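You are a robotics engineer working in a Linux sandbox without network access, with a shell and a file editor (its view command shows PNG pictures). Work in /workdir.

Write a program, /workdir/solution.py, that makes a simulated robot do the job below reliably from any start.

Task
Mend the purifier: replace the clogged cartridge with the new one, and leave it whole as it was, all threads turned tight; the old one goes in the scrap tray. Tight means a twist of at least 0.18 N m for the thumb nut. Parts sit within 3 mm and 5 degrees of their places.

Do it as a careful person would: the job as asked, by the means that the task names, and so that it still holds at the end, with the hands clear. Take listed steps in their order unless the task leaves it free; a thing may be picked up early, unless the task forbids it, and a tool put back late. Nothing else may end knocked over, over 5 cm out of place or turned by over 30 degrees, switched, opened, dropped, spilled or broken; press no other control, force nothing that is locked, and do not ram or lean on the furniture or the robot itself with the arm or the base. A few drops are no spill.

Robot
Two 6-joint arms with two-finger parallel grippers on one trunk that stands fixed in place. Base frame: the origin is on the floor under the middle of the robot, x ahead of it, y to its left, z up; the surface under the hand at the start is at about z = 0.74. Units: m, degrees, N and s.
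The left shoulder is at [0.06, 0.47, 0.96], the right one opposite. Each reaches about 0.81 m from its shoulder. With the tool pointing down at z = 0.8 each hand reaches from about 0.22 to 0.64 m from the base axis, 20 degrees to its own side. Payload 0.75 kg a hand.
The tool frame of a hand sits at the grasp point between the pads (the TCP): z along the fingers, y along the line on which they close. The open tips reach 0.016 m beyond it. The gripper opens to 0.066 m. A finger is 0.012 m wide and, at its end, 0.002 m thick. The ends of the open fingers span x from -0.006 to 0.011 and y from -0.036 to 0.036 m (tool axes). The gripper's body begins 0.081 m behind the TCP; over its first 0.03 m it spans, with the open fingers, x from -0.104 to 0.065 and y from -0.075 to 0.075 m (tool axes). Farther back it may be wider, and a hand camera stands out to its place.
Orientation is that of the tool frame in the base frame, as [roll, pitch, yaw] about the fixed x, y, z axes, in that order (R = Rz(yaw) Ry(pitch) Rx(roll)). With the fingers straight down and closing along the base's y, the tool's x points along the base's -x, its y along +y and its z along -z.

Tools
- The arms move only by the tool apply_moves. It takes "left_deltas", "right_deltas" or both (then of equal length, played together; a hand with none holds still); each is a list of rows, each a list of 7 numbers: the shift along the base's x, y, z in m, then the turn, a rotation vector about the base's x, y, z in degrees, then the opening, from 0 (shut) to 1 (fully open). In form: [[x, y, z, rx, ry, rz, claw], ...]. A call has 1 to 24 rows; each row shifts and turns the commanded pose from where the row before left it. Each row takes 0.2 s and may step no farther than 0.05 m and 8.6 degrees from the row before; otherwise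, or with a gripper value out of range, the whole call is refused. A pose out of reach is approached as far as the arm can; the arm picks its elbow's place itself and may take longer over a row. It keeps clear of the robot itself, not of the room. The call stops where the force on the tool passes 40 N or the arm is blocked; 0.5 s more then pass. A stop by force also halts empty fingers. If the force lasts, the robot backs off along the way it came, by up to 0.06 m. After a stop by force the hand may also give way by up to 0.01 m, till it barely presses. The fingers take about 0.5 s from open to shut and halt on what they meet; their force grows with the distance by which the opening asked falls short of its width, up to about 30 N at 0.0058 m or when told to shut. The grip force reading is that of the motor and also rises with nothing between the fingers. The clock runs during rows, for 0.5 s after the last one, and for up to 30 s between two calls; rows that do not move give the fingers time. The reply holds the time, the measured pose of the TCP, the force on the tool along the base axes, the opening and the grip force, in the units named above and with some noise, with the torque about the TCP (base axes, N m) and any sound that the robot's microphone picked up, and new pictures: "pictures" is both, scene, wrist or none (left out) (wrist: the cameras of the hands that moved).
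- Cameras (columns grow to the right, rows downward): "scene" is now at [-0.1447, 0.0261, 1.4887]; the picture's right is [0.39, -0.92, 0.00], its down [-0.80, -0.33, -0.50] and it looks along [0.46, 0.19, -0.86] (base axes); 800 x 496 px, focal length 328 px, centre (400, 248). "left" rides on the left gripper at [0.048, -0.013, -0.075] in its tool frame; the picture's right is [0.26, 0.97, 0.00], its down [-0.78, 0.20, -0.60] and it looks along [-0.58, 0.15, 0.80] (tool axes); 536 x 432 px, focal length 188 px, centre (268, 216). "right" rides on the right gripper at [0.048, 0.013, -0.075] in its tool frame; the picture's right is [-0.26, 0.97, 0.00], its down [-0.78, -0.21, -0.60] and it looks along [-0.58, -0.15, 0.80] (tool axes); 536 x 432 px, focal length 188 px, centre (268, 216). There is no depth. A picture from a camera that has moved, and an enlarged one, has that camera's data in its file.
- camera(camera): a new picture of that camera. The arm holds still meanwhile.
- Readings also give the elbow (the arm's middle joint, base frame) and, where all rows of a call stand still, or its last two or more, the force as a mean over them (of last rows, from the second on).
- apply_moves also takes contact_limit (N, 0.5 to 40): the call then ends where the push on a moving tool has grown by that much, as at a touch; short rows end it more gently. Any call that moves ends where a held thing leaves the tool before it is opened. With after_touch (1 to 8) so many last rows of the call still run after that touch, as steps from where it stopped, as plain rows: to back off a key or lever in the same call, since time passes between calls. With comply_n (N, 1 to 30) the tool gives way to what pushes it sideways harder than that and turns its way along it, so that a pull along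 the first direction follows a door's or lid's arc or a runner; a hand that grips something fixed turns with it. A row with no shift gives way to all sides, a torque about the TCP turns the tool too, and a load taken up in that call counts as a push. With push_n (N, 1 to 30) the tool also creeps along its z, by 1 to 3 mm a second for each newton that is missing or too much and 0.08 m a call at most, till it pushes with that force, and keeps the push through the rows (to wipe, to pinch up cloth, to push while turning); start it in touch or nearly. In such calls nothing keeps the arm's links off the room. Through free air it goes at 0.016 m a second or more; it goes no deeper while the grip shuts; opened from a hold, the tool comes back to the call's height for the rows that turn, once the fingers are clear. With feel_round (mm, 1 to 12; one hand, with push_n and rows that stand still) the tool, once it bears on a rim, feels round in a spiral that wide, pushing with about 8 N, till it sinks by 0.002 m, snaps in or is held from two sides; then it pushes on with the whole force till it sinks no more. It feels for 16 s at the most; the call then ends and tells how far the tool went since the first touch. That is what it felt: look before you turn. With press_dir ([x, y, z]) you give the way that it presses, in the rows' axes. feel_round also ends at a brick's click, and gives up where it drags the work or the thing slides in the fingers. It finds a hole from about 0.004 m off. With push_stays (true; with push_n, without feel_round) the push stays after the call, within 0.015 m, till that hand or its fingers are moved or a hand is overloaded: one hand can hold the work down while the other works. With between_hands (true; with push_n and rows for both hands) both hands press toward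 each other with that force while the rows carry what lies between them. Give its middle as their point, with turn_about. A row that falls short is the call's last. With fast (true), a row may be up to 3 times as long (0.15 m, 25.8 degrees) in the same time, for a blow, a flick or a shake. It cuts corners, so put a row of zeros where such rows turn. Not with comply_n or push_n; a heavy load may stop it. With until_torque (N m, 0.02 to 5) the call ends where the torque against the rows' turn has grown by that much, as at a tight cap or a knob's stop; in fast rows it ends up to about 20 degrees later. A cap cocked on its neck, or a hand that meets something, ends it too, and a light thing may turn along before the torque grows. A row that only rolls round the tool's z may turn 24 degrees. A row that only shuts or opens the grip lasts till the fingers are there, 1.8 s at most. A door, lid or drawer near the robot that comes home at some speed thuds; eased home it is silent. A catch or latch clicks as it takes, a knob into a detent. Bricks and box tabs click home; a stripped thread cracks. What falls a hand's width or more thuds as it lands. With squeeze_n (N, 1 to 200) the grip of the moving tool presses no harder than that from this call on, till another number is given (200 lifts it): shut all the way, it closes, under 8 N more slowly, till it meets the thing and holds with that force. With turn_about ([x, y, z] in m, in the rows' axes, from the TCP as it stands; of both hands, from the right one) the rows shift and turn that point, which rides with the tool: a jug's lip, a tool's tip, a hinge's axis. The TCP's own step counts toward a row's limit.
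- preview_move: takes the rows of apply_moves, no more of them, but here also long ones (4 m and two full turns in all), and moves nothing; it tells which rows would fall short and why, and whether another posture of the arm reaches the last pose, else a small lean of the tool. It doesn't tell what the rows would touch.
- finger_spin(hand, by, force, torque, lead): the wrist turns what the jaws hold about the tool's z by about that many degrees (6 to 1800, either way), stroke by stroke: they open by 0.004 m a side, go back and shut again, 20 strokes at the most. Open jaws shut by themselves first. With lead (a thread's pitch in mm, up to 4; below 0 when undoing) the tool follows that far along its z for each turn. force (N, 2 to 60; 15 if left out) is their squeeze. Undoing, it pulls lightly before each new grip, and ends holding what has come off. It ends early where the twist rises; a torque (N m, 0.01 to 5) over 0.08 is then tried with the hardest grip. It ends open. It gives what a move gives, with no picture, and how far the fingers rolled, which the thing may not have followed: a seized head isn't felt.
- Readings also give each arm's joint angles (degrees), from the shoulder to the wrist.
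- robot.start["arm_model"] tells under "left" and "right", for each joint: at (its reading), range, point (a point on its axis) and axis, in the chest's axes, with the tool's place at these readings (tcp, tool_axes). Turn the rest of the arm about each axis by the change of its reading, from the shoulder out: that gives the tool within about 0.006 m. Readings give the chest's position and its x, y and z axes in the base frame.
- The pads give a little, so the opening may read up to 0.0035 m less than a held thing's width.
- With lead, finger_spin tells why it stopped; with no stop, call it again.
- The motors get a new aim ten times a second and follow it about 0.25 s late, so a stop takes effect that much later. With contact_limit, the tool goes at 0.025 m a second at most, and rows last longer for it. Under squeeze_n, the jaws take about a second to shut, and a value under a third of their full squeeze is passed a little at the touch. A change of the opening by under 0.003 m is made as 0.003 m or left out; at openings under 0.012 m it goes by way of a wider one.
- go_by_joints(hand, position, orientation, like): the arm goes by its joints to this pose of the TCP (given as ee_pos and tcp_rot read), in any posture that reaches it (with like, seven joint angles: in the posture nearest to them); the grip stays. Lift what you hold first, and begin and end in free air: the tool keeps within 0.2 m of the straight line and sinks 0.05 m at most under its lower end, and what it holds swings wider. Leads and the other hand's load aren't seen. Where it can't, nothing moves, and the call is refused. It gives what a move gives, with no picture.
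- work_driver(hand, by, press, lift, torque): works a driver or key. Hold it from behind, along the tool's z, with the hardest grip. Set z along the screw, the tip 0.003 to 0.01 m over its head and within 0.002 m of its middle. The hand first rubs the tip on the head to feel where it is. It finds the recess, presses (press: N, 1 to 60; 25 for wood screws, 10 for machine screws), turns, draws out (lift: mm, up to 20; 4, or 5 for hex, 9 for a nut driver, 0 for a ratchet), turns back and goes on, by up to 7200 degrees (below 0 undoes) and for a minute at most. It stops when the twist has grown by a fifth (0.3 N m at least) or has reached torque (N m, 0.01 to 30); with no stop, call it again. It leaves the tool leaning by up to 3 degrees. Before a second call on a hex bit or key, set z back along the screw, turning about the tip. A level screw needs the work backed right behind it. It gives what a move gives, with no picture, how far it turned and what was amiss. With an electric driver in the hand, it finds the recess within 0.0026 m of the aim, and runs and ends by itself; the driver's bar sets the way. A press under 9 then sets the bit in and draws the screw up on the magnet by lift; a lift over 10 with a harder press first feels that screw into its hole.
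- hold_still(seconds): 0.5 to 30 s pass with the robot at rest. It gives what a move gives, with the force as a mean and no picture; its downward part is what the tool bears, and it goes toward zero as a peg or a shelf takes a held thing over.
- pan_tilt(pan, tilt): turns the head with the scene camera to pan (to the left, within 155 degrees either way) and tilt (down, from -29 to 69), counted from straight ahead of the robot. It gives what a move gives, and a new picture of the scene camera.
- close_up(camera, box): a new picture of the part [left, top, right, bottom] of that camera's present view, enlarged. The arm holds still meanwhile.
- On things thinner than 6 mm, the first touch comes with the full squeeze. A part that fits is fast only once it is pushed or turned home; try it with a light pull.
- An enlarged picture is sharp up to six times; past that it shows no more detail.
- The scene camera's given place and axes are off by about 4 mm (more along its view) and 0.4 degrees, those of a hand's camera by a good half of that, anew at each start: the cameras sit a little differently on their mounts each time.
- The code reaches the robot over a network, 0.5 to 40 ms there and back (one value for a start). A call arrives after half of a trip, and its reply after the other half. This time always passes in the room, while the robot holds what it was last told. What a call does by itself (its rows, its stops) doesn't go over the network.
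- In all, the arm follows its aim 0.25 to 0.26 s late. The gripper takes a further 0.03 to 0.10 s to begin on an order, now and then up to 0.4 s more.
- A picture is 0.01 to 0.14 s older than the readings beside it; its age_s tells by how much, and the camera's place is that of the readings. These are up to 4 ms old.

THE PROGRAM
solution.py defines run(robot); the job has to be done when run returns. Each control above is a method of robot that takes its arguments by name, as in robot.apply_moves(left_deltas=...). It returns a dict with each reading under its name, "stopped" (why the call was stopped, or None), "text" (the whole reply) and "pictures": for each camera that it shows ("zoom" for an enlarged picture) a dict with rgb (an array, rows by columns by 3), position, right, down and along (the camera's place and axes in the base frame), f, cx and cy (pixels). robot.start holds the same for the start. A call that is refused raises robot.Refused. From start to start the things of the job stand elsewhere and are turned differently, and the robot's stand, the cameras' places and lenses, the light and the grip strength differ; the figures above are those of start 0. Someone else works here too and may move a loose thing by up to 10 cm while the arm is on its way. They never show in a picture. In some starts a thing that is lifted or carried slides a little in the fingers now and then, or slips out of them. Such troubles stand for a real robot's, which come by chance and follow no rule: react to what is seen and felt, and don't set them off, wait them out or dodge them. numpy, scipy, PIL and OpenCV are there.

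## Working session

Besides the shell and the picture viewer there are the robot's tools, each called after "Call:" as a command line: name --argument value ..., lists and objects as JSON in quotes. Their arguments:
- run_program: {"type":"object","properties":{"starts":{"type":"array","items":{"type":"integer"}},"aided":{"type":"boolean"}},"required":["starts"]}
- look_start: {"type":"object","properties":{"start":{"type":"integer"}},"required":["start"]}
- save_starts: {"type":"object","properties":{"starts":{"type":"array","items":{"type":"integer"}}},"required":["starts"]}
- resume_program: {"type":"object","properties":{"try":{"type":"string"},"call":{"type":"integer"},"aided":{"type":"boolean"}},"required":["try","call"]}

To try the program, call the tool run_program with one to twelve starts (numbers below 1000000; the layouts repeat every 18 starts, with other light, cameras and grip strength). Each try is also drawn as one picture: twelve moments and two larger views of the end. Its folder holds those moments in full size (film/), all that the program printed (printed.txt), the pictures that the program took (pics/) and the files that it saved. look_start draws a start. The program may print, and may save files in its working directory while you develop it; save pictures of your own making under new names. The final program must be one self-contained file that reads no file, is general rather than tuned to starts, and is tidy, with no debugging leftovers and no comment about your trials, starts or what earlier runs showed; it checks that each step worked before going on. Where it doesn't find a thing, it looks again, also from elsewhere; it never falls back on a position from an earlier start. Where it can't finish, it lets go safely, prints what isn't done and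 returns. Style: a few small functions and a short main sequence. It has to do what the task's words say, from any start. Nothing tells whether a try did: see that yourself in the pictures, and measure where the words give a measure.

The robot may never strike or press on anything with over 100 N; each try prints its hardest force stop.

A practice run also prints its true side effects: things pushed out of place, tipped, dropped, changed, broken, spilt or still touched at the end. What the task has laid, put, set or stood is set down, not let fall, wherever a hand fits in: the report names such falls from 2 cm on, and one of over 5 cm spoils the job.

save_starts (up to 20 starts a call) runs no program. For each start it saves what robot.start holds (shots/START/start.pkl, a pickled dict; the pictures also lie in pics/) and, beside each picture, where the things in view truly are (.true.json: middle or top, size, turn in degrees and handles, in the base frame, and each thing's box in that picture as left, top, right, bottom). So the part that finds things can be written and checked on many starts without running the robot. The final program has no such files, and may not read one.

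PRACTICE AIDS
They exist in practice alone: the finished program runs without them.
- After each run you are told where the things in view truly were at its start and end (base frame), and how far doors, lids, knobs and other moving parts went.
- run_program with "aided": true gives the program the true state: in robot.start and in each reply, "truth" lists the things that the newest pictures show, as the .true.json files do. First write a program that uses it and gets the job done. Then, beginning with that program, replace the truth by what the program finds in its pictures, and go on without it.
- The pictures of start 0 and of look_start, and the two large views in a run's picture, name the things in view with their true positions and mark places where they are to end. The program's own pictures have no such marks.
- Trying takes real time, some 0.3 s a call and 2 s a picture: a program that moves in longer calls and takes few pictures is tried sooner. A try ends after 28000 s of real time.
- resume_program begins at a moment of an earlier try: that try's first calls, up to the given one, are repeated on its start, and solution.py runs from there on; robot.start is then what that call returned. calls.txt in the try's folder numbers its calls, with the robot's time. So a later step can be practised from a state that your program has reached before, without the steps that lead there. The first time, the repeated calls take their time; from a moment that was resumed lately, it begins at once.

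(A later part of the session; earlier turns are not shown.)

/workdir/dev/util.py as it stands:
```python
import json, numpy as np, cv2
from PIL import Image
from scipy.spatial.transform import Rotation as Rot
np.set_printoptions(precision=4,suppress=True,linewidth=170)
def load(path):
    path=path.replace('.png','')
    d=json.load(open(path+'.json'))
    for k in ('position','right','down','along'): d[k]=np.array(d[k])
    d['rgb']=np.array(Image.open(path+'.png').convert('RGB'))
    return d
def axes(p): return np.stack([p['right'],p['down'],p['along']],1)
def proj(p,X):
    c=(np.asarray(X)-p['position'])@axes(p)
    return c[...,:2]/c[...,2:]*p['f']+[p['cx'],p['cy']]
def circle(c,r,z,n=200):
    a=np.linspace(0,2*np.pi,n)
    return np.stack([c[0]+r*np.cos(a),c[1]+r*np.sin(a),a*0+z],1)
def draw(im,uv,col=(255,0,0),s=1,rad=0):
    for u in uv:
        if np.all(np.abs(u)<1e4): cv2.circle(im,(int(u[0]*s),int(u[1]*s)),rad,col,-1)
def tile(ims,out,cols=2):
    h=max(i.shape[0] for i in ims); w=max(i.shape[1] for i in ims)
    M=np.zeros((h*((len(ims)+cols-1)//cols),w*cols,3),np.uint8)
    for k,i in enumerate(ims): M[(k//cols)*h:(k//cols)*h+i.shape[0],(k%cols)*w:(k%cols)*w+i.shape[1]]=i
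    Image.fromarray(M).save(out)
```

View /tmp/a.png

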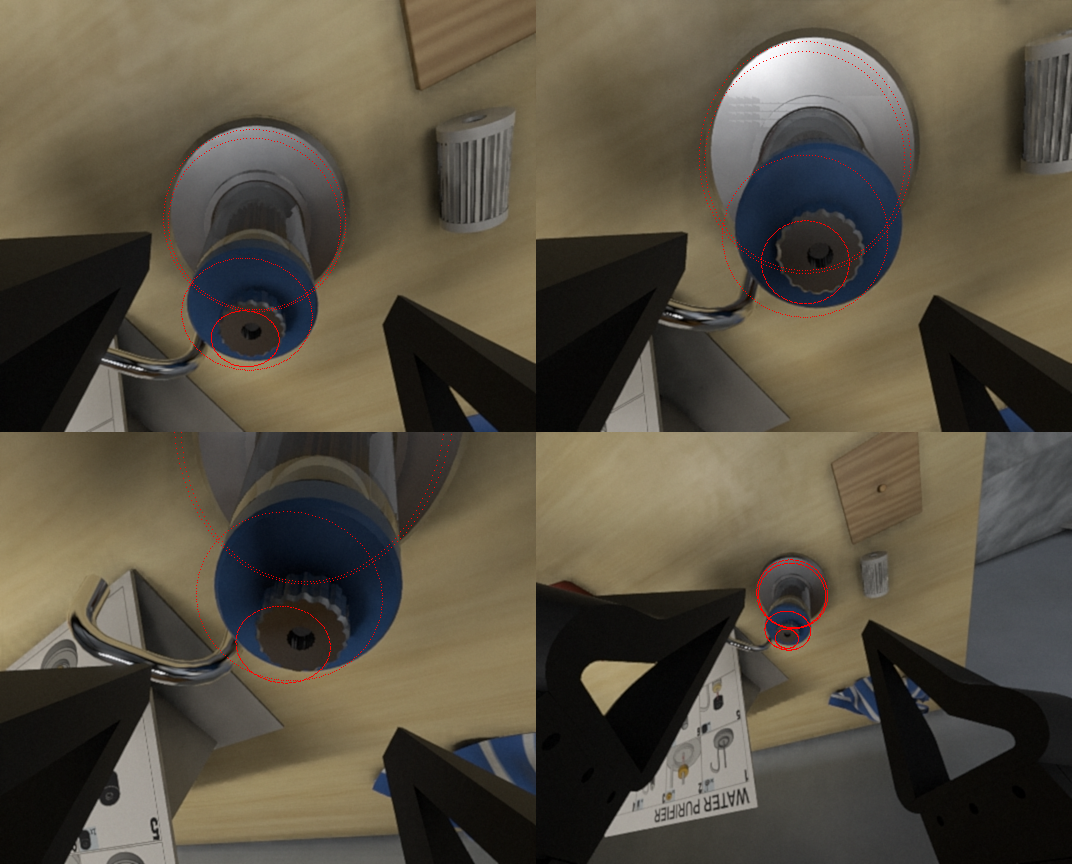

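```bash
cd /workdir; cat > solution.py <<'E'
import numpy as np, pickle
from scipy.spatial.transform import Rotation as Rot
np.set_printoptions(precision=4,suppress=True,linewidth=160)
LOG=[]
def frame(head,tilt):
    return Rot.from_euler('z',head,degrees=True).as_matrix()@Rot.from_euler('y',-tilt,degrees=True).as_matrix()@np.diag([-1.,1,-1])
class Arm:
    def __init__(s,robot,side):
        s.robot,s.side,s.last,s.claw=robot,side,robot.start,1.0
    @property
    def p(s): return np.array(s.last[s.side+'_ee_pos'])
    @property
    def R(s): return Rot.from_euler('xyz',s.last[s.side+'_tcp_rot'],degrees=True).as_matrix()
    def shift(s,d,w=np.zeros(3),still=0,**kw):
        n=max(1,int(np.ceil(max(np.linalg.norm(d)/0.03,np.linalg.norm(w)/7))))
        rows=[[*map(float,np.array(d)/n),*map(float,np.array(w)/n),s.claw]]*n+[[0]*6+[s.claw]]*still
        s.last=s.robot.apply_moves(**{s.side+'_deltas':rows},**kw)
        return s.last
    def err(s,p,R): return p-s.p, Rot.from_matrix(R@s.R.T).as_rotvec(degrees=True)
    def go(s,p,R,n=1):
        for i in range(n):
            r=s.shift(*s.err(p,R),still=3)
            e=s.err(p,R)
            print(' it',i,e[0]*1000,e[1],r['stopped'],r[s.side+'_wrist_force'],r['clock'])
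def run(robot):
    T={t['name']:t for t in robot.start['truth']}
    c=np.array(T['thumb nut']['centre'])
    side='left' if c[1]>0 else 'right'
    a=Arm(robot,side); b=Arm(robot,'left' if side=='right' else 'right')
    sg=1 if side=='left' else -1
    b.go(np.array([.25,-sg*.4,1.08]),b.R)
    head=np.degrees(np.arctan2(c[1]-.47*sg,c[0]-.06))
    def shot(tag):
        pic=robot.start['pictures'][side]
        d=c-[0,0,.05]-(a.p+a.R@[.048,-.013*sg,-.075])
        ax=a.R@np.array([[.26*sg,.97,0],[-.78,.2*sg,-.6],[-.58,.15*sg,.8]]).T
        q=d@ax; u=q[:2]/q[2]*188+[268,216]
        u=np.clip(u,[134,108],[402,324])
        pic=robot.close_up(camera=side,box=[int(u[0]-134),int(u[1]-108),int(u[0]+134),int(u[1]+108)])['pictures']['zoom']
        LOG.append((tag,side,{k:v for k,v in a.last.items() if k!='pictures'},pic))
    u=np.array([np.cos(np.radians(head)),np.sin(np.radians(head)),0]); v=np.cross([0,0,1],u)
    for k,(du,dv,dz,h,t) in enumerate([(-.08,0,.12,0,0),(-.04,0,.06,0,0),(-.04,.04,.06,0,0),(-.04,0,.06,0,0),(-.04,-.04,.06,0,0),(-.04,0,.06,0,0),(-.01,0,.04,0,0),(-.01,0,.04,40,0),(-.02,0,.04,80,0),(-.01,0,.04,0,0),(-.01,0,.04,-40,0),(-.02,0,.04,-80,0),(-.01,0,.04,0,0),(-.01,0,.04,0,10),(-.01,0,.04,0,0),(-.03,0,.04,0,-10),(-.01,0,.04,0,0),(-.1,0,.04,0,0),(-.16,0,.04,0,10)]):
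        a.go(c+[0,0,dz]+u*du+v*dv,frame(head+h,t)); shot(k)
    pickle.dump((LOG,T,robot.start['arm_model']),open('log.pkl','wb'))
E
```

```text
(no output)
```

Call:
run_program --starts '[4,9,16,20]' --aided true

```text
start 4: the program ran to its end; ended at 41 s after 39 calls; force stops 0; side effects: none; picture: runs/004_start4/film.png
truly, at the start (base frame, m): purifier base middle [0.479, 0.078, 0.811], turned -138.0 degrees; centring ring middle [0.485, 0.083, 0.766], turned -138.0 degrees; centring ring middle [0.485, 0.083, 0.834], turned -138.0 degrees; carbon block middle [0.485, 0.083, 0.849], turned -138.0 degrees; clear housing middle [0.485, 0.083, 0.812], turned -138.0 degrees; housing lid middle [0.485, 0.083, 0.864], turned -138.0 degrees; new cartridge middle [0.512, 0.219, 0.759], turned 82.0 degrees; thumb nut middle [0.485, 0.083, 0.879], turned -138.0 degrees; clogged cartridge middle [0.485, 0.083, 0.8], turned -138.0 degrees; filter scrap top [0.375, -0.314, 0.744], turned -70.0 degrees; scrap tray middle [0.375, -0.314, 0.755], turned -70.0 degrees; parts board middle [0.408, 0.25, 0.752], turned -90.0 degrees; leaflet middle [0.625, -0.253, 0.873], turned -82.0 degrees
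truly, at the end (base frame, m): purifier base middle [0.479, 0.078, 0.811], turned -138.0 degrees; centring ring middle [0.485, 0.083, 0.766], turned -138.0 degrees; centring ring middle [0.485, 0.083, 0.834], turned -138.0 degrees; carbon block middle [0.485, 0.083, 0.849], turned -138.0 degrees; clear housing middle [0.485, 0.083, 0.812], turned -138.0 degrees; housing lid middle [0.485, 0.083, 0.864], turned -138.0 degrees; new cartridge middle [0.512, 0.219, 0.759], turned 82.0 degrees; thumb nut middle [0.485, 0.083, 0.879], turned -138.0 degrees; clogged cartridge middle [0.485, 0.083, 0.8], turned -138.0 degrees; filter scrap top [0.375, -0.314, 0.744], turned -70.0 degrees; parts board middle [0.408, 0.25, 0.752], turned -90.0 degrees; scrap tray middle [0.375, -0.314, 0.755], turned -70.0 degrees
 it 0 [-1.1 -0.2 -7. ] [-0.9013  0.2961  0.1071] None [1.9, 1.7, 2.2] 3.4
 it 0 [ 2.4489 -1.7377  1.    ] [ 0.2558 -0.908  -0.1241] None [-1.5, 1.2, 0.1] 5.9
 it 0 [ 1.4244 -2.2689  1.1   ] [-0.1887 -0.5044 -0.0215] None [-4.7, 4.9, -0.5] 7.6
 it 0 [-1.6444  1.7067 -1.5   ] [ 0.1202  0.4307 -0.3213] None [-5.7, 4.5, -1.7] 9.1
 it 0 [-0.8756  1.3311  5.4   ] [-0.0677 -0.0736  0.5794] None [1.4, -1.7, 1.0] 10.6
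 it 0 [ 1.5933 -1.1444  3.7   ] [-0.4788 -0.3751  0.2799] None [-2.0, 2.1, -0.8] 12.2
 it 0 [-2.0756 -1.5689  3.2   ] [-0.194  -0.3638 -0.421 ] None [5.3, -5.5, 0.0] 13.7
 it 0 [  0.5061   0.3328 -12.2   ] [ 0.9483  0.8949 -0.1195] None [-2.5, 2.7, 0.2] 15.2
 it 0 [ 0.7061  0.8328 -0.1   ] [-0.6951  0.13    0.2788] None [-2.5, 3.2, -0.6] 17.5
 it 0 [ 0.6122  0.6656 14.7   ] [-1.7669 -0.9838  0.0741] None [8.2, -6.8, 0.4] 19.8
 it 0 [ -0.6939  -0.1672 -13.2   ] [ 1.6678 -2.1814 -0.4323] None [-5.8, 6.0, -1.1] 23.4
 it 0 [-0.8939 -0.6672  5.1   ] [ 0.0347 -1.0044 -0.0215] None [4.6, -4.4, 0.7] 25.7
 it 0 [0.2122 0.2656 8.4   ] [-0.0498 -1.3883 -0.0133] None [4.9, -4.1, -0.5] 28.0
 it 0 [ -0.6939  -1.0672 -13.3   ] [-1.8104  0.9861  0.588 ] None [-6.8, 6.4, -1.9] 31.6
 it 0 [ 2.6061  1.3328 14.5   ] [-1.154  -0.9784 -0.2528] None [5.8, -5.9, -0.7] 33.1
 it 0 [ -0.5939  -0.7672 -14.4   ] [ 0.9327  1.179  -0.3219] None [-7.3, 6.0, -1.5] 34.6
 it 0 [-0.4817  0.1984 -0.2   ] [ 0.0728 -0.0663 -0.038 ] None [-6.6, 5.4, -1.2] 36.1
 it 0 [ 0.5061 -0.7672 14.5   ] [-1.0704 -1.3245 -0.0221] None [8.3, -8.5, 0.5] 37.6
 it 0 [-1.4389 -0.7721 -6.4   ] [0.1217 0.4303 0.0787] None [5.5, -4.8, -0.2] 39.6
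 it 0 [ 0.3978  0.3246 -6.1   ] [0.2695 0.2956 0.0794] None [3.3, -2.8, -0.2] 41.3

start 9: the program ran to its end; ended at 43 s after 39 calls; force stops 0; side effects: none; picture: runs/004_start9/film.png
truly, at the start (base frame, m): purifier base middle [0.426, -0.132, 0.811], turned -139.0 degrees; centring ring middle [0.432, -0.127, 0.766], turned -139.0 degrees; centring ring middle [0.432, -0.127, 0.834], turned -139.0 degrees; carbon block middle [0.432, -0.127, 0.849], turned -139.0 degrees; clear housing middle [0.432, -0.127, 0.812], turned -139.0 degrees; housing lid middle [0.432, -0.127, 0.864], turned -139.0 degrees; new cartridge middle [0.428, 0.143, 0.78], turned -37.0 degrees; thumb nut middle [0.432, -0.127, 0.879], turned -139.0 degrees; clogged cartridge middle [0.432, -0.127, 0.8], turned -139.0 degrees; filter scrap top [0.443, -0.374, 0.744], turned -98.0 degrees; parts board middle [0.477, 0.137, 0.752], turned -110.0 degrees; scrap tray middle [0.443, -0.374, 0.755], turned -98.0 degrees; leaflet middle [0.659, -0.265, 0.873], turned -94.0 degrees
truly, at the end (base frame, m): purifier base middle [0.426, -0.132, 0.811], turned -139.0 degrees; centring ring middle [0.432, -0.127, 0.766], turned -139.0 degrees; centring ring middle [0.432, -0.127, 0.834], turned -139.0 degrees; carbon block middle [0.432, -0.127, 0.849], turned -139.0 degrees; clear housing middle [0.432, -0.127, 0.812], turned -139.0 degrees; housing lid middle [0.432, -0.127, 0.864], turned -139.0 degrees; new cartridge middle [0.428, 0.143, 0.78], turned -37.0 degrees; thumb nut middle [0.432, -0.127, 0.879], turned -139.0 degrees; clogged cartridge middle [0.432, -0.127, 0.8], turned -139.0 degrees; filter scrap top [0.443, -0.374, 0.744], turned -98.0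 degrees; scrap tray middle [0.443, -0.374, 0.755], turned -98.0 degrees; leaflet middle [0.659, -0.265, 0.873], turned -94.0 degrees; parts board middle [0.477, 0.137, 0.752], turned -110.0 degrees
 it 0 [-3.1  2.7 -7.4] [ 1.0024  0.3939 -0.107 ] None [0.8, -0.6, 2.6] 3.8
 it 0 [1.6854 3.0704 2.4   ] [ 0.1056 -0.8537  0.1804] None [-4.1, -2.8, -1.3] 6.3
 it 0 [ 0.3927 -0.4148 -0.5   ] [-0.147  -0.1356 -0.0226] None [-2.4, -2.5, 0.5] 8.1
 it 0 [ 0.1779  1.1925 -0.2   ] [-0.1413  0.0056 -0.1227] None [-3.0, -3.9, -0.8] 9.7
 it 0 [-0.2073 -1.4148  0.    ] [ 0.0057  0.1413 -0.0225] None [-1.4, -1.6, 0.0] 11.3
 it 0 [ 0.7075 -0.2221  0.    ] [ 0.0792  0.2091 -0.0224] None [-2.4, -1.9, -0.9] 12.9
 it 0 [-1.6073  0.0852  0.    ] [ 0.0055  0.1413 -0.2225] None [0.6, -0.4, -0.1] 14.5
 it 0 [0.4482 1.4213 0.    ] [ 0.0057  0.1413 -0.0225] None [-4.4, -4.4, -0.9] 16.1
 it 0 [ 0.7482 -1.8787  0.7   ] [-0.2017 -0.7806  0.0767] None [-4.2, -3.7, -0.5] 18.5
 it 0 [-0.0036 -1.4574  9.    ] [ 0.2813 -1.3641 -0.0283] None [3.3, 3.5, -0.8] 20.9
 it 0 [-0.2518  2.8213 -9.8   ] [ 1.7976  0.7059 -0.0336] None [-2.5, -3.1, 0.0] 24.5
 it 0 [-1.0518 -2.1787 -3.    ] [0.6677 0.7309 0.1817] None [-0.1, -0.7, 1.7] 26.9
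 it 0 [ 1.1964  0.3426 11.7   ] [ 1.0346 -0.7871 -0.1226] None [4.7, 3.5, -0.2] 29.2
 it 0 [ 0.5482  0.2213 -8.3   ] [-0.7915 -1.9476  0.2923] None [-4.8, -4.1, -1.2] 32.8
 it 0 [-1.7518  0.7213  8.9   ] [ 0.7479 -0.8066 -0.3226] None [4.6, 4.0, -1.2] 34.4
 it 0 [ 1.0482  1.1213 -9.6   ] [-0.9465  1.0316  0.2774] None [-4.4, -4.7, -1.0] 36.0
 it 0 [-0.8555 -0.5361 -1.5   ] [ 0.0724  0.0668 -0.04  ] None [-3.1, -4.0, -0.1] 37.6
 it 0 [ 0.6482 -0.9787 11.2   ] [ 1.0848 -1.1761 -0.0226] None [4.9, 5.9, 0.2] 39.2
 it 0 [-0.0182 -0.787  -5.7   ] [-0.4125  0.2997 -0.023 ] None [3.7, 3.0, -1.0] 41.2
 it 0 [ 0.7709  0.9409 -3.6   ] [-0.4072  0.4407 -0.1226] None [3.5, 2.5, 0.5] 43.0

start 16: the program ran to its end; ended at 43 s after 39 calls; force stops 0; side effects: none; picture: runs/004_start16/film.png
truly, at the start (base frame, m): purifier base middle [0.355, 0.131, 0.811], turned -43.0 degrees; centring ring middle [0.349, 0.136, 0.766], turned -43.0 degrees; centring ring middle [0.349, 0.136, 0.834], turned -43.0 degrees; carbon block middle [0.349, 0.136, 0.849], turned -43.0 degrees; clear housing middle [0.349, 0.136, 0.812], turned -43.0 degrees; housing lid middle [0.349, 0.136, 0.864], turned -43.0 degrees; new cartridge middle [0.393, 0.423, 0.76], turned 4.0 degrees; thumb nut middle [0.349, 0.136, 0.879], turned -43.0 degrees; clogged cartridge middle [0.349, 0.136, 0.8], turned -43.0 degrees; filter scrap top [0.347, -0.173, 0.744], turned -62.0 degrees; scrap tray middle [0.347, -0.173, 0.755], turned -62.0 degrees; leaflet middle [0.622, -0.151, 0.873], turned -89.0 degrees; parts board middle [0.417, 0.318, 0.752], turned -90.0 degrees
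truly, at the end (base frame, m): purifier base middle [0.355, 0.131, 0.811], turned -43.0 degrees; centring ring middle [0.349, 0.136, 0.766], turned -43.0 degrees; centring ring middle [0.349, 0.136, 0.834], turned -43.0 degrees; carbon block middle [0.349, 0.136, 0.849], turned -43.0 degrees; clear housing middle [0.349, 0.136, 0.812], turned -43.0 degrees; housing lid middle [0.349, 0.136, 0.864], turned -43.0 degrees; new cartridge middle [0.393, 0.423, 0.76], turned 4.0 degrees; thumb nut middle [0.349, 0.136, 0.879], turned -43.0 degrees; clogged cartridge middle [0.349, 0.136, 0.8], turned -43.0 degrees; filter scrap top [0.347, -0.173, 0.744], turned -62.0 degrees; parts board middle [0.417, 0.318, 0.752], turned -90.0 degrees; scrap tray middle [0.347, -0.173, 0.755], turned -62.0 degrees
 it 0 [-1.3 -2.2 -8.2] [-0.9026  0.4953  0.0039] None [2.5, 1.2, 1.6] 4.1
 it 0 [-1.1462 -0.8031 -4.3   ] [ 0.715   0.0934 -0.5293] None [1.0, -0.7, 2.3] 6.9
 it 0 [ 3.8269 -4.9515  5.7   ] [-0.562  -0.8799  0.266 ] None [-1.7, 3.9, 0.1] 8.6
 it 0 [ 2.0754  1.5215 -0.2   ] [0.2925 0.1202 0.1689] None [-3.4, 3.5, -1.7] 10.1
 it 0 [-1.4731 -1.4515 -0.1   ] [-0.2926 -0.12    0.2689] None [-2.5, 2.2, -0.7] 11.7
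 it 0 [1.0785 0.8754 0.5   ] [-0.2168 -0.0547  0.2688] None [-1.9, 2.6, 0.5] 13.2
 it 0 [-1.8731  3.8485  0.5   ] [ 0.3013  0.2631 -0.5314] None [0.5, -1.3, 0.8] 14.8
 it 0 [ 2.6567 -2.6379 -0.8   ] [-0.227  -0.1962  0.0686] None [-2.7, 3.6, 0.0] 16.3
 it 0 [-2.0433  0.4621 -0.4   ] [-0.4615  0.2775  0.1678] None [-2.6, 4.2, -0.5] 18.6
 it 0 [-2.4865  1.8242  6.3   ] [-1.5608 -0.1179 -0.0399] None [3.9, -3.2, -1.2] 21.0
 it 0 [ 3.9567 -2.2379 -1.9   ] [ 0.4079 -2.2963 -0.3523] None [-0.7, 2.1, -1.4] 24.5
 it 0 [-1.6433  0.0621 -3.9   ] [ 0.6162 -0.9901 -0.1261] None [-2.8, 3.6, 0.0] 26.8
 it 0 [-1.3865  2.1242  5.7   ] [ 0.0848 -0.8443  0.2718] None [2.7, -3.4, -1.4] 29.2
 it 0 [ 2.4567 -1.2379 -5.8   ] [-1.2924  0.7346  0.2747] None [-3.4, 3.7, -0.9] 32.7
 it 0 [-0.3433  2.2621  5.4   ] [-1.1005 -0.5626 -0.1804] None [2.7, -4.7, -1.0] 34.2
 it 0 [ 1.1567 -1.0379 -5.    ] [ 0.8418  0.861  -0.0324] None [-2.6, 3.3, -0.8] 35.8
 it 0 [ 0.6702 -0.9136 -1.7   ] [-0.0113 -0.1399  0.0512] None [-2.6, 4.3, 0.1] 37.3
 it 0 [-1.2433  1.4621  7.8   ] [-0.7676 -0.7942  0.1677] None [3.9, -5.1, -1.4] 38.9
 it 0 [-1.6327  1.6212 -6.    ] [ 0.2367  0.3376 -0.1317] None [2.8, -4.2, 0.3] 40.8
 it 0 [-1.6923 -1.1061 -4.9   ] [ 0.4536  0.3927 -0.0314] None [2.8, -3.3, 0.8] 42.5

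start 20: the program ran to its end; ended at 41 s after 39 calls; force stops 0; side effects: none; picture: runs/004_start20/film.png
truly, at the start (base frame, m): purifier base middle [0.378, -0.032, 0.811], turned -63.0 degrees; centring ring middle [0.375, -0.025, 0.766], turned -63.0 degrees; centring ring middle [0.375, -0.025, 0.834], turned -63.0 degrees; carbon block middle [0.375, -0.025, 0.849], turned -63.0 degrees; clear housing middle [0.375, -0.025, 0.812], turned -63.0 degrees; housing lid middle [0.375, -0.025, 0.864], turned -63.0 degrees; new cartridge middle [0.476, 0.297, 0.78], turned 63.0 degrees; thumb nut middle [0.375, -0.025, 0.879], turned -63.0 degrees; clogged cartridge middle [0.375, -0.025, 0.8], turned -63.0 degrees; filter scrap top [0.415, -0.267, 0.744], turned -92.0 degrees; parts board middle [0.501, 0.253, 0.752], turned -122.0 degrees; scrap tray middle [0.415, -0.267, 0.755], turned -92.0 degrees; leaflet middle [0.661, -0.204, 0.873], turned -83.0 degrees
truly, at the end (base frame, m): purifier base middle [0.378, -0.032, 0.811], turned -63.0 degrees; centring ring middle [0.375, -0.025, 0.766], turned -63.0 degrees; centring ring middle [0.375, -0.025, 0.834], turned -63.0 degrees; carbon block middle [0.375, -0.025, 0.849], turned -63.0 degrees; clear housing middle [0.375, -0.025, 0.812], turned -63.0 degrees; housing lid middle [0.375, -0.025, 0.864], turned -63.0 degrees; new cartridge middle [0.476, 0.297, 0.78], turned 63.0 degrees; thumb nut middle [0.375, -0.025, 0.879], turned -63.0 degrees; clogged cartridge middle [0.375, -0.025, 0.8], turned -63.0 degrees; filter scrap top [0.415, -0.267, 0.744], turned -92.0 degrees; scrap tray middle [0.415, -0.267, 0.755], turned -92.0 degrees; leaflet middle [0.661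, -0.204, 0.873], turned -83.0 degrees; parts board middle [0.501, 0.253, 0.752], turned -122.0 degrees
 it 0 [-2.5  2.7 -5.2] [ 0.601   0.2979 -0.0058] None [4.1, -1.0, 0.7] 3.0
 it 0 [-0.321   2.4036 -0.2   ] [-0.2188 -0.8259  0.2087] None [-3.9, -4.8, -1.7] 5.7
 it 0 [1.5895 1.4518 0.3   ] [ 0.1061 -0.1968 -0.3932] None [-3.8, -5.3, -1.0] 7.4
 it 0 [-0.0587 -1.9377  0.3   ] [-0.1056  0.1971 -0.0932] None [-1.9, -3.9, -1.1] 8.9
 it 0 [-2.3105 -1.2482  2.    ] [-0.     -0.      0.4067] None [2.4, 3.4, 1.5] 10.5
 it 0 [-0.2623  0.6413  4.    ] [ 0.2679 -0.3134  0.307 ] None [1.1, 1.4, 0.0] 12.0
 it 0 [ 1.7895 -1.6482  4.1   ] [ 0.3529 -0.3681 -0.7929] None [4.9, 6.3, 0.4] 13.5
 it 0 [ 2.3224  0.538  -9.9   ] [-0.6529  0.4622  0.0067] None [-3.4, -4.4, -1.5] 15.0
 it 0 [-1.4776  1.238  -0.4   ] [-0.2603 -0.5218  0.5053] None [-4.3, -5.5, -1.9] 17.4
 it 0 [-1.6553  0.1759 11.4   ] [ 0.7688 -1.4896  0.0997] None [4.6, 6.1, 0.1] 19.7
 it 0 [  0.9224   0.638  -11.5   ] [ 1.7846  1.3095 -0.0062] None [-4.7, -6.4, -1.1] 23.2
 it 0 [ 0.0224 -2.262  -2.7   ] [ 0.4507  0.6379 -0.4907] None [0.8, 1.2, 1.6] 25.6
 it 0 [ 1.4447  0.7759 13.9   ] [ 1.7983 -0.4075  0.0129] None [5.6, 7.2, 0.1] 27.9
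 it 0 [ -0.8776   0.938  -11.9   ] [-0.44   -2.5111  0.4287] None [-2.8, -4.2, -0.5] 31.4
 it 0 [-0.7776  0.338  11.2   ] [ 0.9231 -0.7731 -0.1097] None [4.6, 6.4, 0.0] 33.0
 it 0 [  0.1224   0.638  -11.3   ] [-1.0047  0.831  -0.1922] None [-3.1, -6.6, -0.8] 34.5
 it 0 [-0.5329 -0.4861 -0.7   ] [0.0328 0.2185 0.2721] None [-4.3, -6.5, -1.3] 36.0
 it 0 [ 0.5224 -0.162  13.4   ] [ 1.004  -0.8319 -0.0922] None [5.1, 7.4, 0.2] 37.6
 it 0 [-0.3763 -0.5205 -7.8   ] [-0.221   0.0339  0.0065] None [4.1, 5.3, 0.6] 39.5
 it 0 [-0.2421  0.0073 -4.5   ] [-0.2693  0.3117  0.1244] None [3.3, 4.3, -1.1] 41.2
```

```bash
cd /workdir/dev; cat > fit.py <<'E'
import numpy as np, cv2
from scipy.spatial.transform import Rotation as Rot
from scipy.ndimage import map_coordinates
UP=np.array([0,0,1.])
def unit(v): return v/np.linalg.norm(v,axis=-1,keepdims=True)
class View:
    def __init__(s,pic):
        s.rgb=pic['rgb']; s.eye=np.array(pic['position'])
        s.R=Rot.from_matrix(np.stack([pic['right'],pic['down'],pic['along']],1)).as_matrix()
        s.f=pic['f']; s.c=np.array([pic['cx'],pic['cy']])-.5
        s.log=np.log(cv2.GaussianBlur(s.rgb.astype(np.float32),(0,0),1.0)+15)
        s.gx=cv2.Sobel(s.log,-1,1,0)/8; s.gy=cv2.Sobel(s.log,-1,0,1)/8
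    def px(s,X):
        c=(X-s.eye)@s.R
        return c[...,:2]/c[...,2:]*s.f+s.c
    def edge(s,uv,n):
        uv=uv.astype(np.float32)
        gx,gy=(cv2.remap(g,uv[...,0],uv[...,1],cv2.INTER_LINEAR) for g in (s.gx,s.gy))
        return np.linalg.norm(gx*n[:,None,:1]+gy*n[:,None,1:],axis=-1)
def hidden(P,eye,solids):
    out=np.zeros(len(P),bool); d=eye-P
    for r,z0,z1 in solids:
        t0,t1=np.sort([(z0+2e-4-P[:,2])/d[:,2],(z1-2e-4-P[:,2])/d[:,2]],0)
        t0,t1=np.maximum(t0,0),np.minimum(t1,1)
        t=np.clip(-(P[:,:2]*d[:,:2]).sum(1)/(d[:,:2]**2).sum(1),t0,t1)
        out|=(t1>t0)&(np.linalg.norm(P[:,:2]+t[:,None]*d[:,:2],axis=1)<r-2e-4)
    return out
def outline(model,eye):
    P,T=[],[]
    for r,z in model['rims']:
        a=np.linspace(0,2*np.pi,int(40+r*2000),endpoint=False)
        P.append(np.c_[r*np.cos(a),r*np.sin(a),0*a+z]); T.append(np.c_[-np.sin(a),np.cos(a),0*a])
    for r,z0,z1 in model.get('sides',[]):
        if np.hypot(*eye[:2])>r*1.05:
            z=np.arange(z0+.001,z1,.002)
            for sg in (1,-1):
                a=np.arctan2(eye[1],eye[0])+sg*np.arccos(r/np.hypot(*eye[:2]))
                P.append(np.c_[0*z+r*np.cos(a),0*z+r*np.sin(a),z]); T.append(np.tile(UP,(len(z),1)))
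    P,T=np.concatenate(P),np.concatenate(T)
    keep=~hidden(P,eye,model['solids'])
    return P[keep],T[keep]
def trace(v,model,p,R):
    P,T=outline(model,(v.eye-p)@R)
    X=P@R.T+p; uv=v.px(X); t=unit(v.px(X+1e-4*T@R.T)-uv)
    return X,uv,np.c_[-t[:,1],t[:,0]]
def coarse(v,model,p,R,reach):
    X,uv,n=trace(v,model,p,R)
    k=np.arange(-reach,reach+1,2.); S=np.stack(np.meshgrid(k,k),-1).reshape(-1,2)
    g=v.edge(uv[:,None]+S,n); sc=(g/(g+.04)).mean(0)
    s=S[sc.argmax()]; depth=((X-v.eye)@v.R[:,2]).mean()
    return p+v.R[:,:2]@s*depth/v.f
def refine(v,model,p,R,spread=(6,6,4,4,3,2,2,1.5,1,1,1),prior=np.array([.02,.02,.02,.1,.1])):
    p0,R0=p,R
    for s in spread:
        X,uv,n=trace(v,model,p,R)
        k=np.arange(-2.5*s-1,2.5*s+1.1,.5)
        g=v.edge(uv[:,None]+k[None,:,None]*n[:,None],n)
        a,b,c=g[:,:-2],g[:,1:-1],g[:,2:]
        off=k[1:-1]+.25*(a-c)/np.minimum(a-2*b+c,-1e-9)
        peak=(b>a)&(b>=c); off=np.where(peak,off,0)
        w=peak*b**2/(b**2+.03**2)*np.exp(-.5*(off/s)**2)
        w/=np.maximum(w.sum(1,keepdims=True),1)
        W=w.sum(1); d=(w*off).sum(1)/(W+1e-9)
        moves=[np.tile(e,(len(X),1)) for e in np.eye(3)]+[np.cross(e,X-p) for e in R.T[:2]]
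        J=np.stack([((v.px(X+1e-5*m)-uv)*n).sum(1)/1e-5 for m in moves],1)
        x0=np.r_[p-p0,(Rot.from_matrix(R@R0.T).as_rotvec()@R)[:2]]
        H=J.T*W@J/s**2+np.diag(prior**-2.)
        x=np.linalg.solve(H,J.T*W@d/s**2-x0/prior**2)
        p=p+x[:3]; R=Rot.from_rotvec(R[:,:2]@x[3:]).as_matrix()@R
    return p,R,W.mean(),(X,uv,n,d,W)
WHOLE=dict(rims=[(.062,.019),(.059,.022),(.029,.122),(.029,.1305),(.0042,.147)],sides=[(.029,.122,.1305)],
  solids=[(.062,0,.019),(.059,0,.022),(.029,.022,.1305),(.0275,.13,.132),(.014,.137,.147)])
E
cat > t2.py <<'E'
from util import *
from fit import *
import pickle,sys
ims=[]; OUT={}
for st in (4,9,16,20):
    LOG,T,AM=pickle.load(open(f'../runs/004_start{st}/log.pkl','rb'))
    c=np.array(T['thumb nut']['centre']); c[2]=.74
    for tag,side,r,pic in LOG:
        v=View(pic); best=None
        for dz in (-.01,0,.01):
          for tx in (-3,0,3):
           for ty in (-3,0,3):
            R0=Rot.from_rotvec([tx,ty,0],degrees=True).as_matrix()
            p=coarse(v,WHOLE,c+[0,0,dz],R0,44)
            res=refine(v,WHOLE,p,R0)
            if best is None or res[2]>best[2]: best=res
        p,R,q,(X,uv,n,d,W)=best
        tcp=np.array(r[side+'_ee_pos'])
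        true_tcp=c+R.T@(tcp-p)
        print(st,tag,'q%.2f'%q,'tilt',Rot.from_matrix(R.T).as_rotvec(degrees=True)[:2].round(2),'dtcp',((true_tcp-tcp)*1000).round(1),r[side+'_joint angles'])
        OUT[st,tag]=(p,R,q)
        if tag in (1,6,11):
            im=pic['rgb'].copy(); draw(im,uv[W>.4],(0,255,0)); draw(im,uv[W<=.4]); ims.append(im)
tile(ims,'/tmp/a.png',3); pickle.dump(OUT,open('fits.pkl','wb'))
E
time python3 t2.py
```

```text
4 0 q0.76 tilt [-0.5  -1.17] dtcp [ 1.1 -1.1  2.8] [42.0, 28.1, 0.0, 61.7, 0.8, 90.8, -0.2]
4 1 q0.74 tilt [-0.44 -1.09] dtcp [ 0.5 -3.3  1.8] [42.2, 38.9, 0.0, 54.7, 0.2, 87.0, -0.2]
4 2 q0.72 tilt [-0.46 -1.06] dtcp [ 2.6 -4.   1.9] [38.1, 39.8, 0.0, 52.6, -0.2, 87.3, -3.9]
4 3 q0.74 tilt [-0.44 -1.1 ] dtcp [ 0.4 -3.1  2. ] [42.4, 39.7, 0.0, 54.1, 0.0, 86.4, -0.5]
4 4 q0.67 tilt [-0.57 -1.11] dtcp [-1.6 -2.   1.8] [46.7, 39.6, 0.0, 53.8, -0.1, 87.2, 4.0]
4 5 q0.75 tilt [-0.46 -1.09] dtcp [ 0.8 -3.3  1.7] [42.0, 39.6, 0.0, 53.7, 0.1, 87.1, 0.1]
4 6 q0.76 tilt [-0.49 -0.94] dtcp [-0.3 -4.3  2. ] [42.3, 47.2, 0.0, 40.8, 0.1, 90.8, 0.1]
4 7 q0.76 tilt [-0.46 -0.86] dtcp [ 0.9 -4.2  1.4] [42.6, 49.3, 0.0, 39.0, -0.5, 92.0, 40.0]
4 8 q0.71 tilt [-0.58 -0.82] dtcp [ 1.8 -2.7  0.9] [42.6, 47.7, 0.0, 44.9, -0.5, 89.3, 80.2]
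4 9 q0.78 tilt [-0.27 -0.89] dtcp [ 0.  -4.6  1.6] [41.3, 50.0, 0.0, 35.3, 2.7, 95.3, -0.4]
4 10 q0.75 tilt [-0.3  -1.13] dtcp [-1.  -4.4  1.3] [42.0, 49.8, 0.0, 39.0, 0.7, 91.9, -40.4]
4 11 q0.73 tilt [-0.47 -1.24] dtcp [-1.5 -2.7  1.4] [42.0, 46.6, 0.0, 45.8, 0.9, 88.6, -80.4]
4 12 q0.76 tilt [-0.49 -1.04] dtcp [-0.2 -4.7  1.5] [42.9, 49.7, 0.0, 35.8, -2.0, 95.1, -0.2]
4 13 q0.62 tilt [-0.6  -0.56] dtcp [-0.4 -4.2  2. ] [42.7, 40.0, 0.0, 59.4, -0.3, 72.1, 0.7]
4 14 q0.76 tilt [-0.49 -0.92] dtcp [-0.4 -4.5  2. ] [42.3, 46.9, 0.0, 40.8, -0.1, 90.8, 0.3]
4 15 q0.79 tilt [-0.11 -1.37] dtcp [ 0.4 -3.7  0.6] [42.3, 56.3, 0.0, 26.3, 0.0, 107.5, -0.1]
4 16 q0.74 tilt [-0.37 -1.02] dtcp [ 0.  -4.7  1.2] [42.3, 50.7, 0.0, 39.3, 0.1, 91.7, -0.1]
4 17 q0.67 tilt [-0.8  -1.36] dtcp [1.8 0.1 1.6] [42.2, 25.9, 0.0, 79.3, -0.2, 74.4, -0.2]
4 18 q0.64 tilt [-1.33 -1.18] dtcp [2.7 3.1 0.9] [42.4, 9.1, 0.0, 105.6, 0.0, 54.9, -0.1]
9 0 q0.73 tilt [ 0.33 -1.17] dtcp [-3.   0.2  3.2] [42.3, 13.5, 0.0, 84.4, 0.5, 82.8, -0.3]
9 1 q0.72 tilt [ 0.16 -1.03] dtcp [-2.3  1.2  2. ] [42.6, 23.6, 0.0, 80.3, 0.2, 76.1, -0.2]
9 2 q0.66 tilt [ 0.13 -1.06] dtcp [-3.4  1.5  1.9] [47.5, 23.7, 0.0, 80.1, 0.1, 76.1, 4.6]
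9 3 q0.72 tilt [ 0.19 -1.02] dtcp [-2.2  1.3  2.2] [42.9, 23.8, 0.0, 80.0, -0.1, 76.1, 0.2]
9 4 q0.72 tilt [ 0.22 -0.94] dtcp [-1.   1.3  2.2] [37.9, 23.9, 0.0, 80.0, -0.2, 76.1, -4.8]
9 5 q0.73 tilt [ 0.16 -1.04] dtcp [-2.   1.2  2.1] [42.6, 23.8, 0.0, 80.0, -0.1, 76.1, -0.3]
9 6 q0.73 tilt [ 0.08 -0.89] dtcp [-1.8  2.1  1.7] [42.6, 30.3, 0.0, 73.2, -0.1, 76.4, -0.1]
9 7 q0.74 tilt [ 0.2 -1. ] dtcp [-1.3  1.   1.6] [42.6, 31.1, 0.0, 72.1, 0.7, 77.3, -40.1]
9 8 q0.66 tilt [ 0.36 -1.04] dtcp [-0.   0.5  1.6] [42.5, 30.1, 0.0, 75.3, 0.7, 75.8, -80.4]
9 9 q0.73 tilt [ 0.11 -0.87] dtcp [-2.   2.1  1.6] [43.1, 30.4, 0.0, 71.3, -1.8, 79.2, 0.7]
9 10 q0.73 tilt [ 0.08 -0.78] dtcp [-1.7  3.1  2.1] [43.1, 30.9, 0.0, 71.6, -0.9, 77.4, 40.8]
9 11 q0.70 tilt [ 0.18 -0.6 ] dtcp [-0.6  3.6  1.5] [42.8, 29.9, 0.0, 76.3, -0.2, 75.1, 80.0]
9 12 q0.75 tilt [ 0.05 -0.86] dtcp [-1.7  1.8  1.7] [42.0, 30.8, 0.0, 70.8, 1.9, 79.4, -0.8]
9 13 q0.64 tilt [ 0.1  -0.71] dtcp [-1.8  1.9  1.6] [42.4, 25.4, 0.0, 83.8, 0.1, 62.0, -0.7]
9 14 q0.73 tilt [ 0.11 -0.88] dtcp [-2.1  2.1  1.9] [42.7, 28.9, 0.0, 73.7, 0.0, 76.1, 0.2]
9 15 q0.74 tilt [ 0.04 -1.03] dtcp [-1.7  1.7  1.4] [42.7, 34.0, 0.0, 67.1, -0.1, 88.8, 0.0]
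9 16 q0.74 tilt [ 0.05 -0.89] dtcp [-1.7  2.1  1.5] [42.8, 32.5, 0.0, 71.8, 0.0, 77.4, 0.1]
9 17 q0.72 tilt [ 0.46 -1.18] dtcp [-2.3 -0.1  1.3] [42.7, 13.4, 0.0, 98.9, 0.1, 67.3, -0.1]
9 18 q0.72 tilt [ 0.77 -1.32] dtcp [-2.6 -2.3  0.1] [42.6, -2.8, 0.0, 121.4, 0.1, 50.8, -0.3]
16 0 q0.82 tilt [-1.5   1.85] dtcp [-7.5 -0.4  6.2] [48.7, 1.1, 0.0, 99.6, 0.4, 78.8, 0.0]
16 1 q0.78 tilt [-1.46  1.81] dtcp [-6.2 -0.3  5.3] [49.0, 11.8, 0.0, 99.5, 0.3, 69.8, -0.6]
16 2 q0.72 tilt [-1.59  1.73] dtcp [-5.8  0.2  5.1] [43.7, 11.9, 0.0, 98.0, 0.2, 69.8, -5.7]
16 3 q0.80 tilt [-1.42  1.81] dtcp [-6.1 -0.3  5.4] [48.9, 12.0, 0.0, 97.9, -0.1, 70.4, -0.5]
16 4 q0.71 tilt [-1.25  1.86] dtcp [-6.7 -0.1  5.4] [55.1, 12.4, 0.0, 97.5, -0.1, 70.3, 5.7]
16 5 q0.79 tilt [-1.4  1.8] dtcp [-6.1 -0.1  5.5] [49.3, 12.4, 0.0, 97.6, 0.0, 69.7, 0.6]
16 6 q0.77 tilt [-1.36  1.86] dtcp [-5.7 -0.2  5.2] [49.2, 17.9, 0.0, 93.1, 0.0, 69.4, -0.1]
16 7 q0.78 tilt [-1.5   1.86] dtcp [-4.6 -1.3  5.3] [49.2, 18.8, 0.0, 91.8, -0.5, 69.5, 40.0]
16 8 q0.78 tilt [-1.68  1.94] dtcp [-2.5 -1.8  4.9] [49.4, 18.5, 0.0, 93.7, -0.9, 69.1, 80.7]
16 9 q0.79 tilt [-1.44  1.83] dtcp [-5.2 -0.1  5.7] [48.4, 18.3, 0.0, 92.3, 2.1, 70.7, -1.1]
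16 10 q0.75 tilt [-1.27  1.68] dtcp [-5.6  1.6  5.3] [48.5, 18.5, 0.0, 91.6, 1.2, 70.1, -40.9]
16 11 q0.74 tilt [-1.32  1.57] dtcp [-4.4  3.6  5.1] [48.8, 17.9, 0.0, 94.6, 0.7, 68.1, -80.8]
16 12 q0.77 tilt [-1.29  1.95] dtcp [-5.7 -0.2  4.9] [49.9, 17.9, 0.0, 92.1, -1.5, 70.5, 0.9]
16 13 q0.71 tilt [-1.23  1.66] dtcp [-5.1  0.7  4.6] [49.5, 14.1, 0.0, 100.7, -0.5, 56.5, 0.6]
16 14 q0.77 tilt [-1.33  1.86] dtcp [-5.6  0.1  5.2] [49.2, 17.1, 0.0, 93.5, -0.1, 68.3, 0.1]
16 15 q0.80 tilt [-1.56  2.05] dtcp [-5.6 -0.8  5.3] [49.1, 21.1, 0.0, 88.6, 0.1, 80.5, -0.2]
16 16 q0.75 tilt [-1.33  1.92] dtcp [-5.4 -0.3  5.2] [49.1, 20.0, 0.0, 91.7, 0.1, 69.5, -0.3]
16 17 q0.73 tilt [-1.6   1.57] dtcp [-6.8  0.6  4.8] [49.1, 2.6, 0.0, 113.5, -0.1, 63.5, 0.1]
16 18 q0.72 tilt [-1.69  1.15] dtcp [-7.4  2.3  3.1] [48.7, -14.4, 0.0, 133.4, 0.1, 50.5, -0.5]
20 0 q0.83 tilt [-0.75 -2.95] dtcp [0.6 0.7 5.4] [54.2, 21.5, 0.0, 72.0, 0.8, 86.9, -0.4]
20 1 q0.76 tilt [-0.78 -2.85] dtcp [0.3 2.3 4.7] [54.7, 31.5, 0.0, 67.3, 0.1, 81.4, -0.4]
20 2 q0.70 tilt [-0.59 -2.9 ] dtcp [-0.1  3.   5.1] [59.4, 32.4, 0.0, 65.9, -0.1, 81.6, 4.6]
20 3 q0.75 tilt [-0.76 -2.85] dtcp [0.  2.3 5. ] [54.6, 32.4, 0.0, 66.1, 0.0, 81.6, 0.2]
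20 4 q0.69 tilt [-0.98 -2.71] dtcp [0.7 1.7 4.7] [50.1, 32.5, 0.0, 66.4, 0.1, 81.5, -4.4]
20 5 q0.75 tilt [-0.77 -2.86] dtcp [0.4 2.3 4.9] [55.0, 32.4, 0.0, 66.6, 0.1, 81.6, -0.5]
20 6 q0.76 tilt [-0.83 -2.77] dtcp [0.3 2.6 4.7] [54.9, 38.1, 0.0, 57.8, 0.0, 83.3, 0.1]
20 7 q0.77 tilt [-0.73 -2.66] dtcp [1.1 3.7 4.6] [54.3, 39.6, 0.0, 56.9, 0.6, 83.6, -40.0]
20 8 q0.72 tilt [-0.8  -2.56] dtcp [0.8 5.2 4. ] [54.3, 39.0, 0.0, 60.4, 0.7, 82.1, -80.5]
20 9 q0.77 tilt [-0.81 -2.77] dtcp [0.4 3.  5.1] [55.5, 39.7, 0.0, 54.6, -2.1, 86.4, 0.9]
20 10 q0.76 tilt [-0.99 -2.75] dtcp [-0.9  2.5  4.9] [55.1, 40.1, 0.0, 55.6, -0.8, 84.4, 39.9]
20 11 q0.70 tilt [-1.09 -2.62] dtcp [-2.3  3.1  4.5] [55.0, 38.7, 0.0, 61.2, -0.6, 81.7, 80.4]
20 12 q0.75 tilt [-0.97 -2.74] dtcp [0.7 2.3 4.3] [53.7, 40.3, 0.0, 53.5, 2.3, 87.4, -0.7]
20 13 q0.60 tilt [-0.87 -2.5 ] dtcp [-0.4  2.9  4.3] [54.6, 33.2, 0.0, 71.0, 0.2, 67.1, -0.4]
20 14 q0.75 tilt [-0.89 -2.74] dtcp [0.3 2.7 4.8] [54.7, 38.0, 0.0, 57.6, -0.1, 83.2, -0.2]
20 15 q0.74 tilt [-0.92 -2.94] dtcp [0.8 3.  4.3] [54.7, 43.9, 0.0, 49.7, -0.1, 96.4, 0.3]
20 16 q0.74 tilt [-0.9  -2.74] dtcp [0.4 3.1 4.4] [54.7, 41.2, 0.0, 56.7, 0.1, 83.5, -0.1]
20 17 q0.76 tilt [-0.5  -2.94] dtcp [-0.8  1.7  4.4] [54.6, 20.3, 0.0, 87.9, 0.1, 71.5, -0.1]
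20 18 q0.73 tilt [-0.1  -2.83] dtcp [-3.4  2.1  3.4] [54.7, 4.2, 0.0, 112.5, -0.1, 53.0, 0.1]
real	2m33.468s
user	2m23.624s
sys	0m17.725s
```

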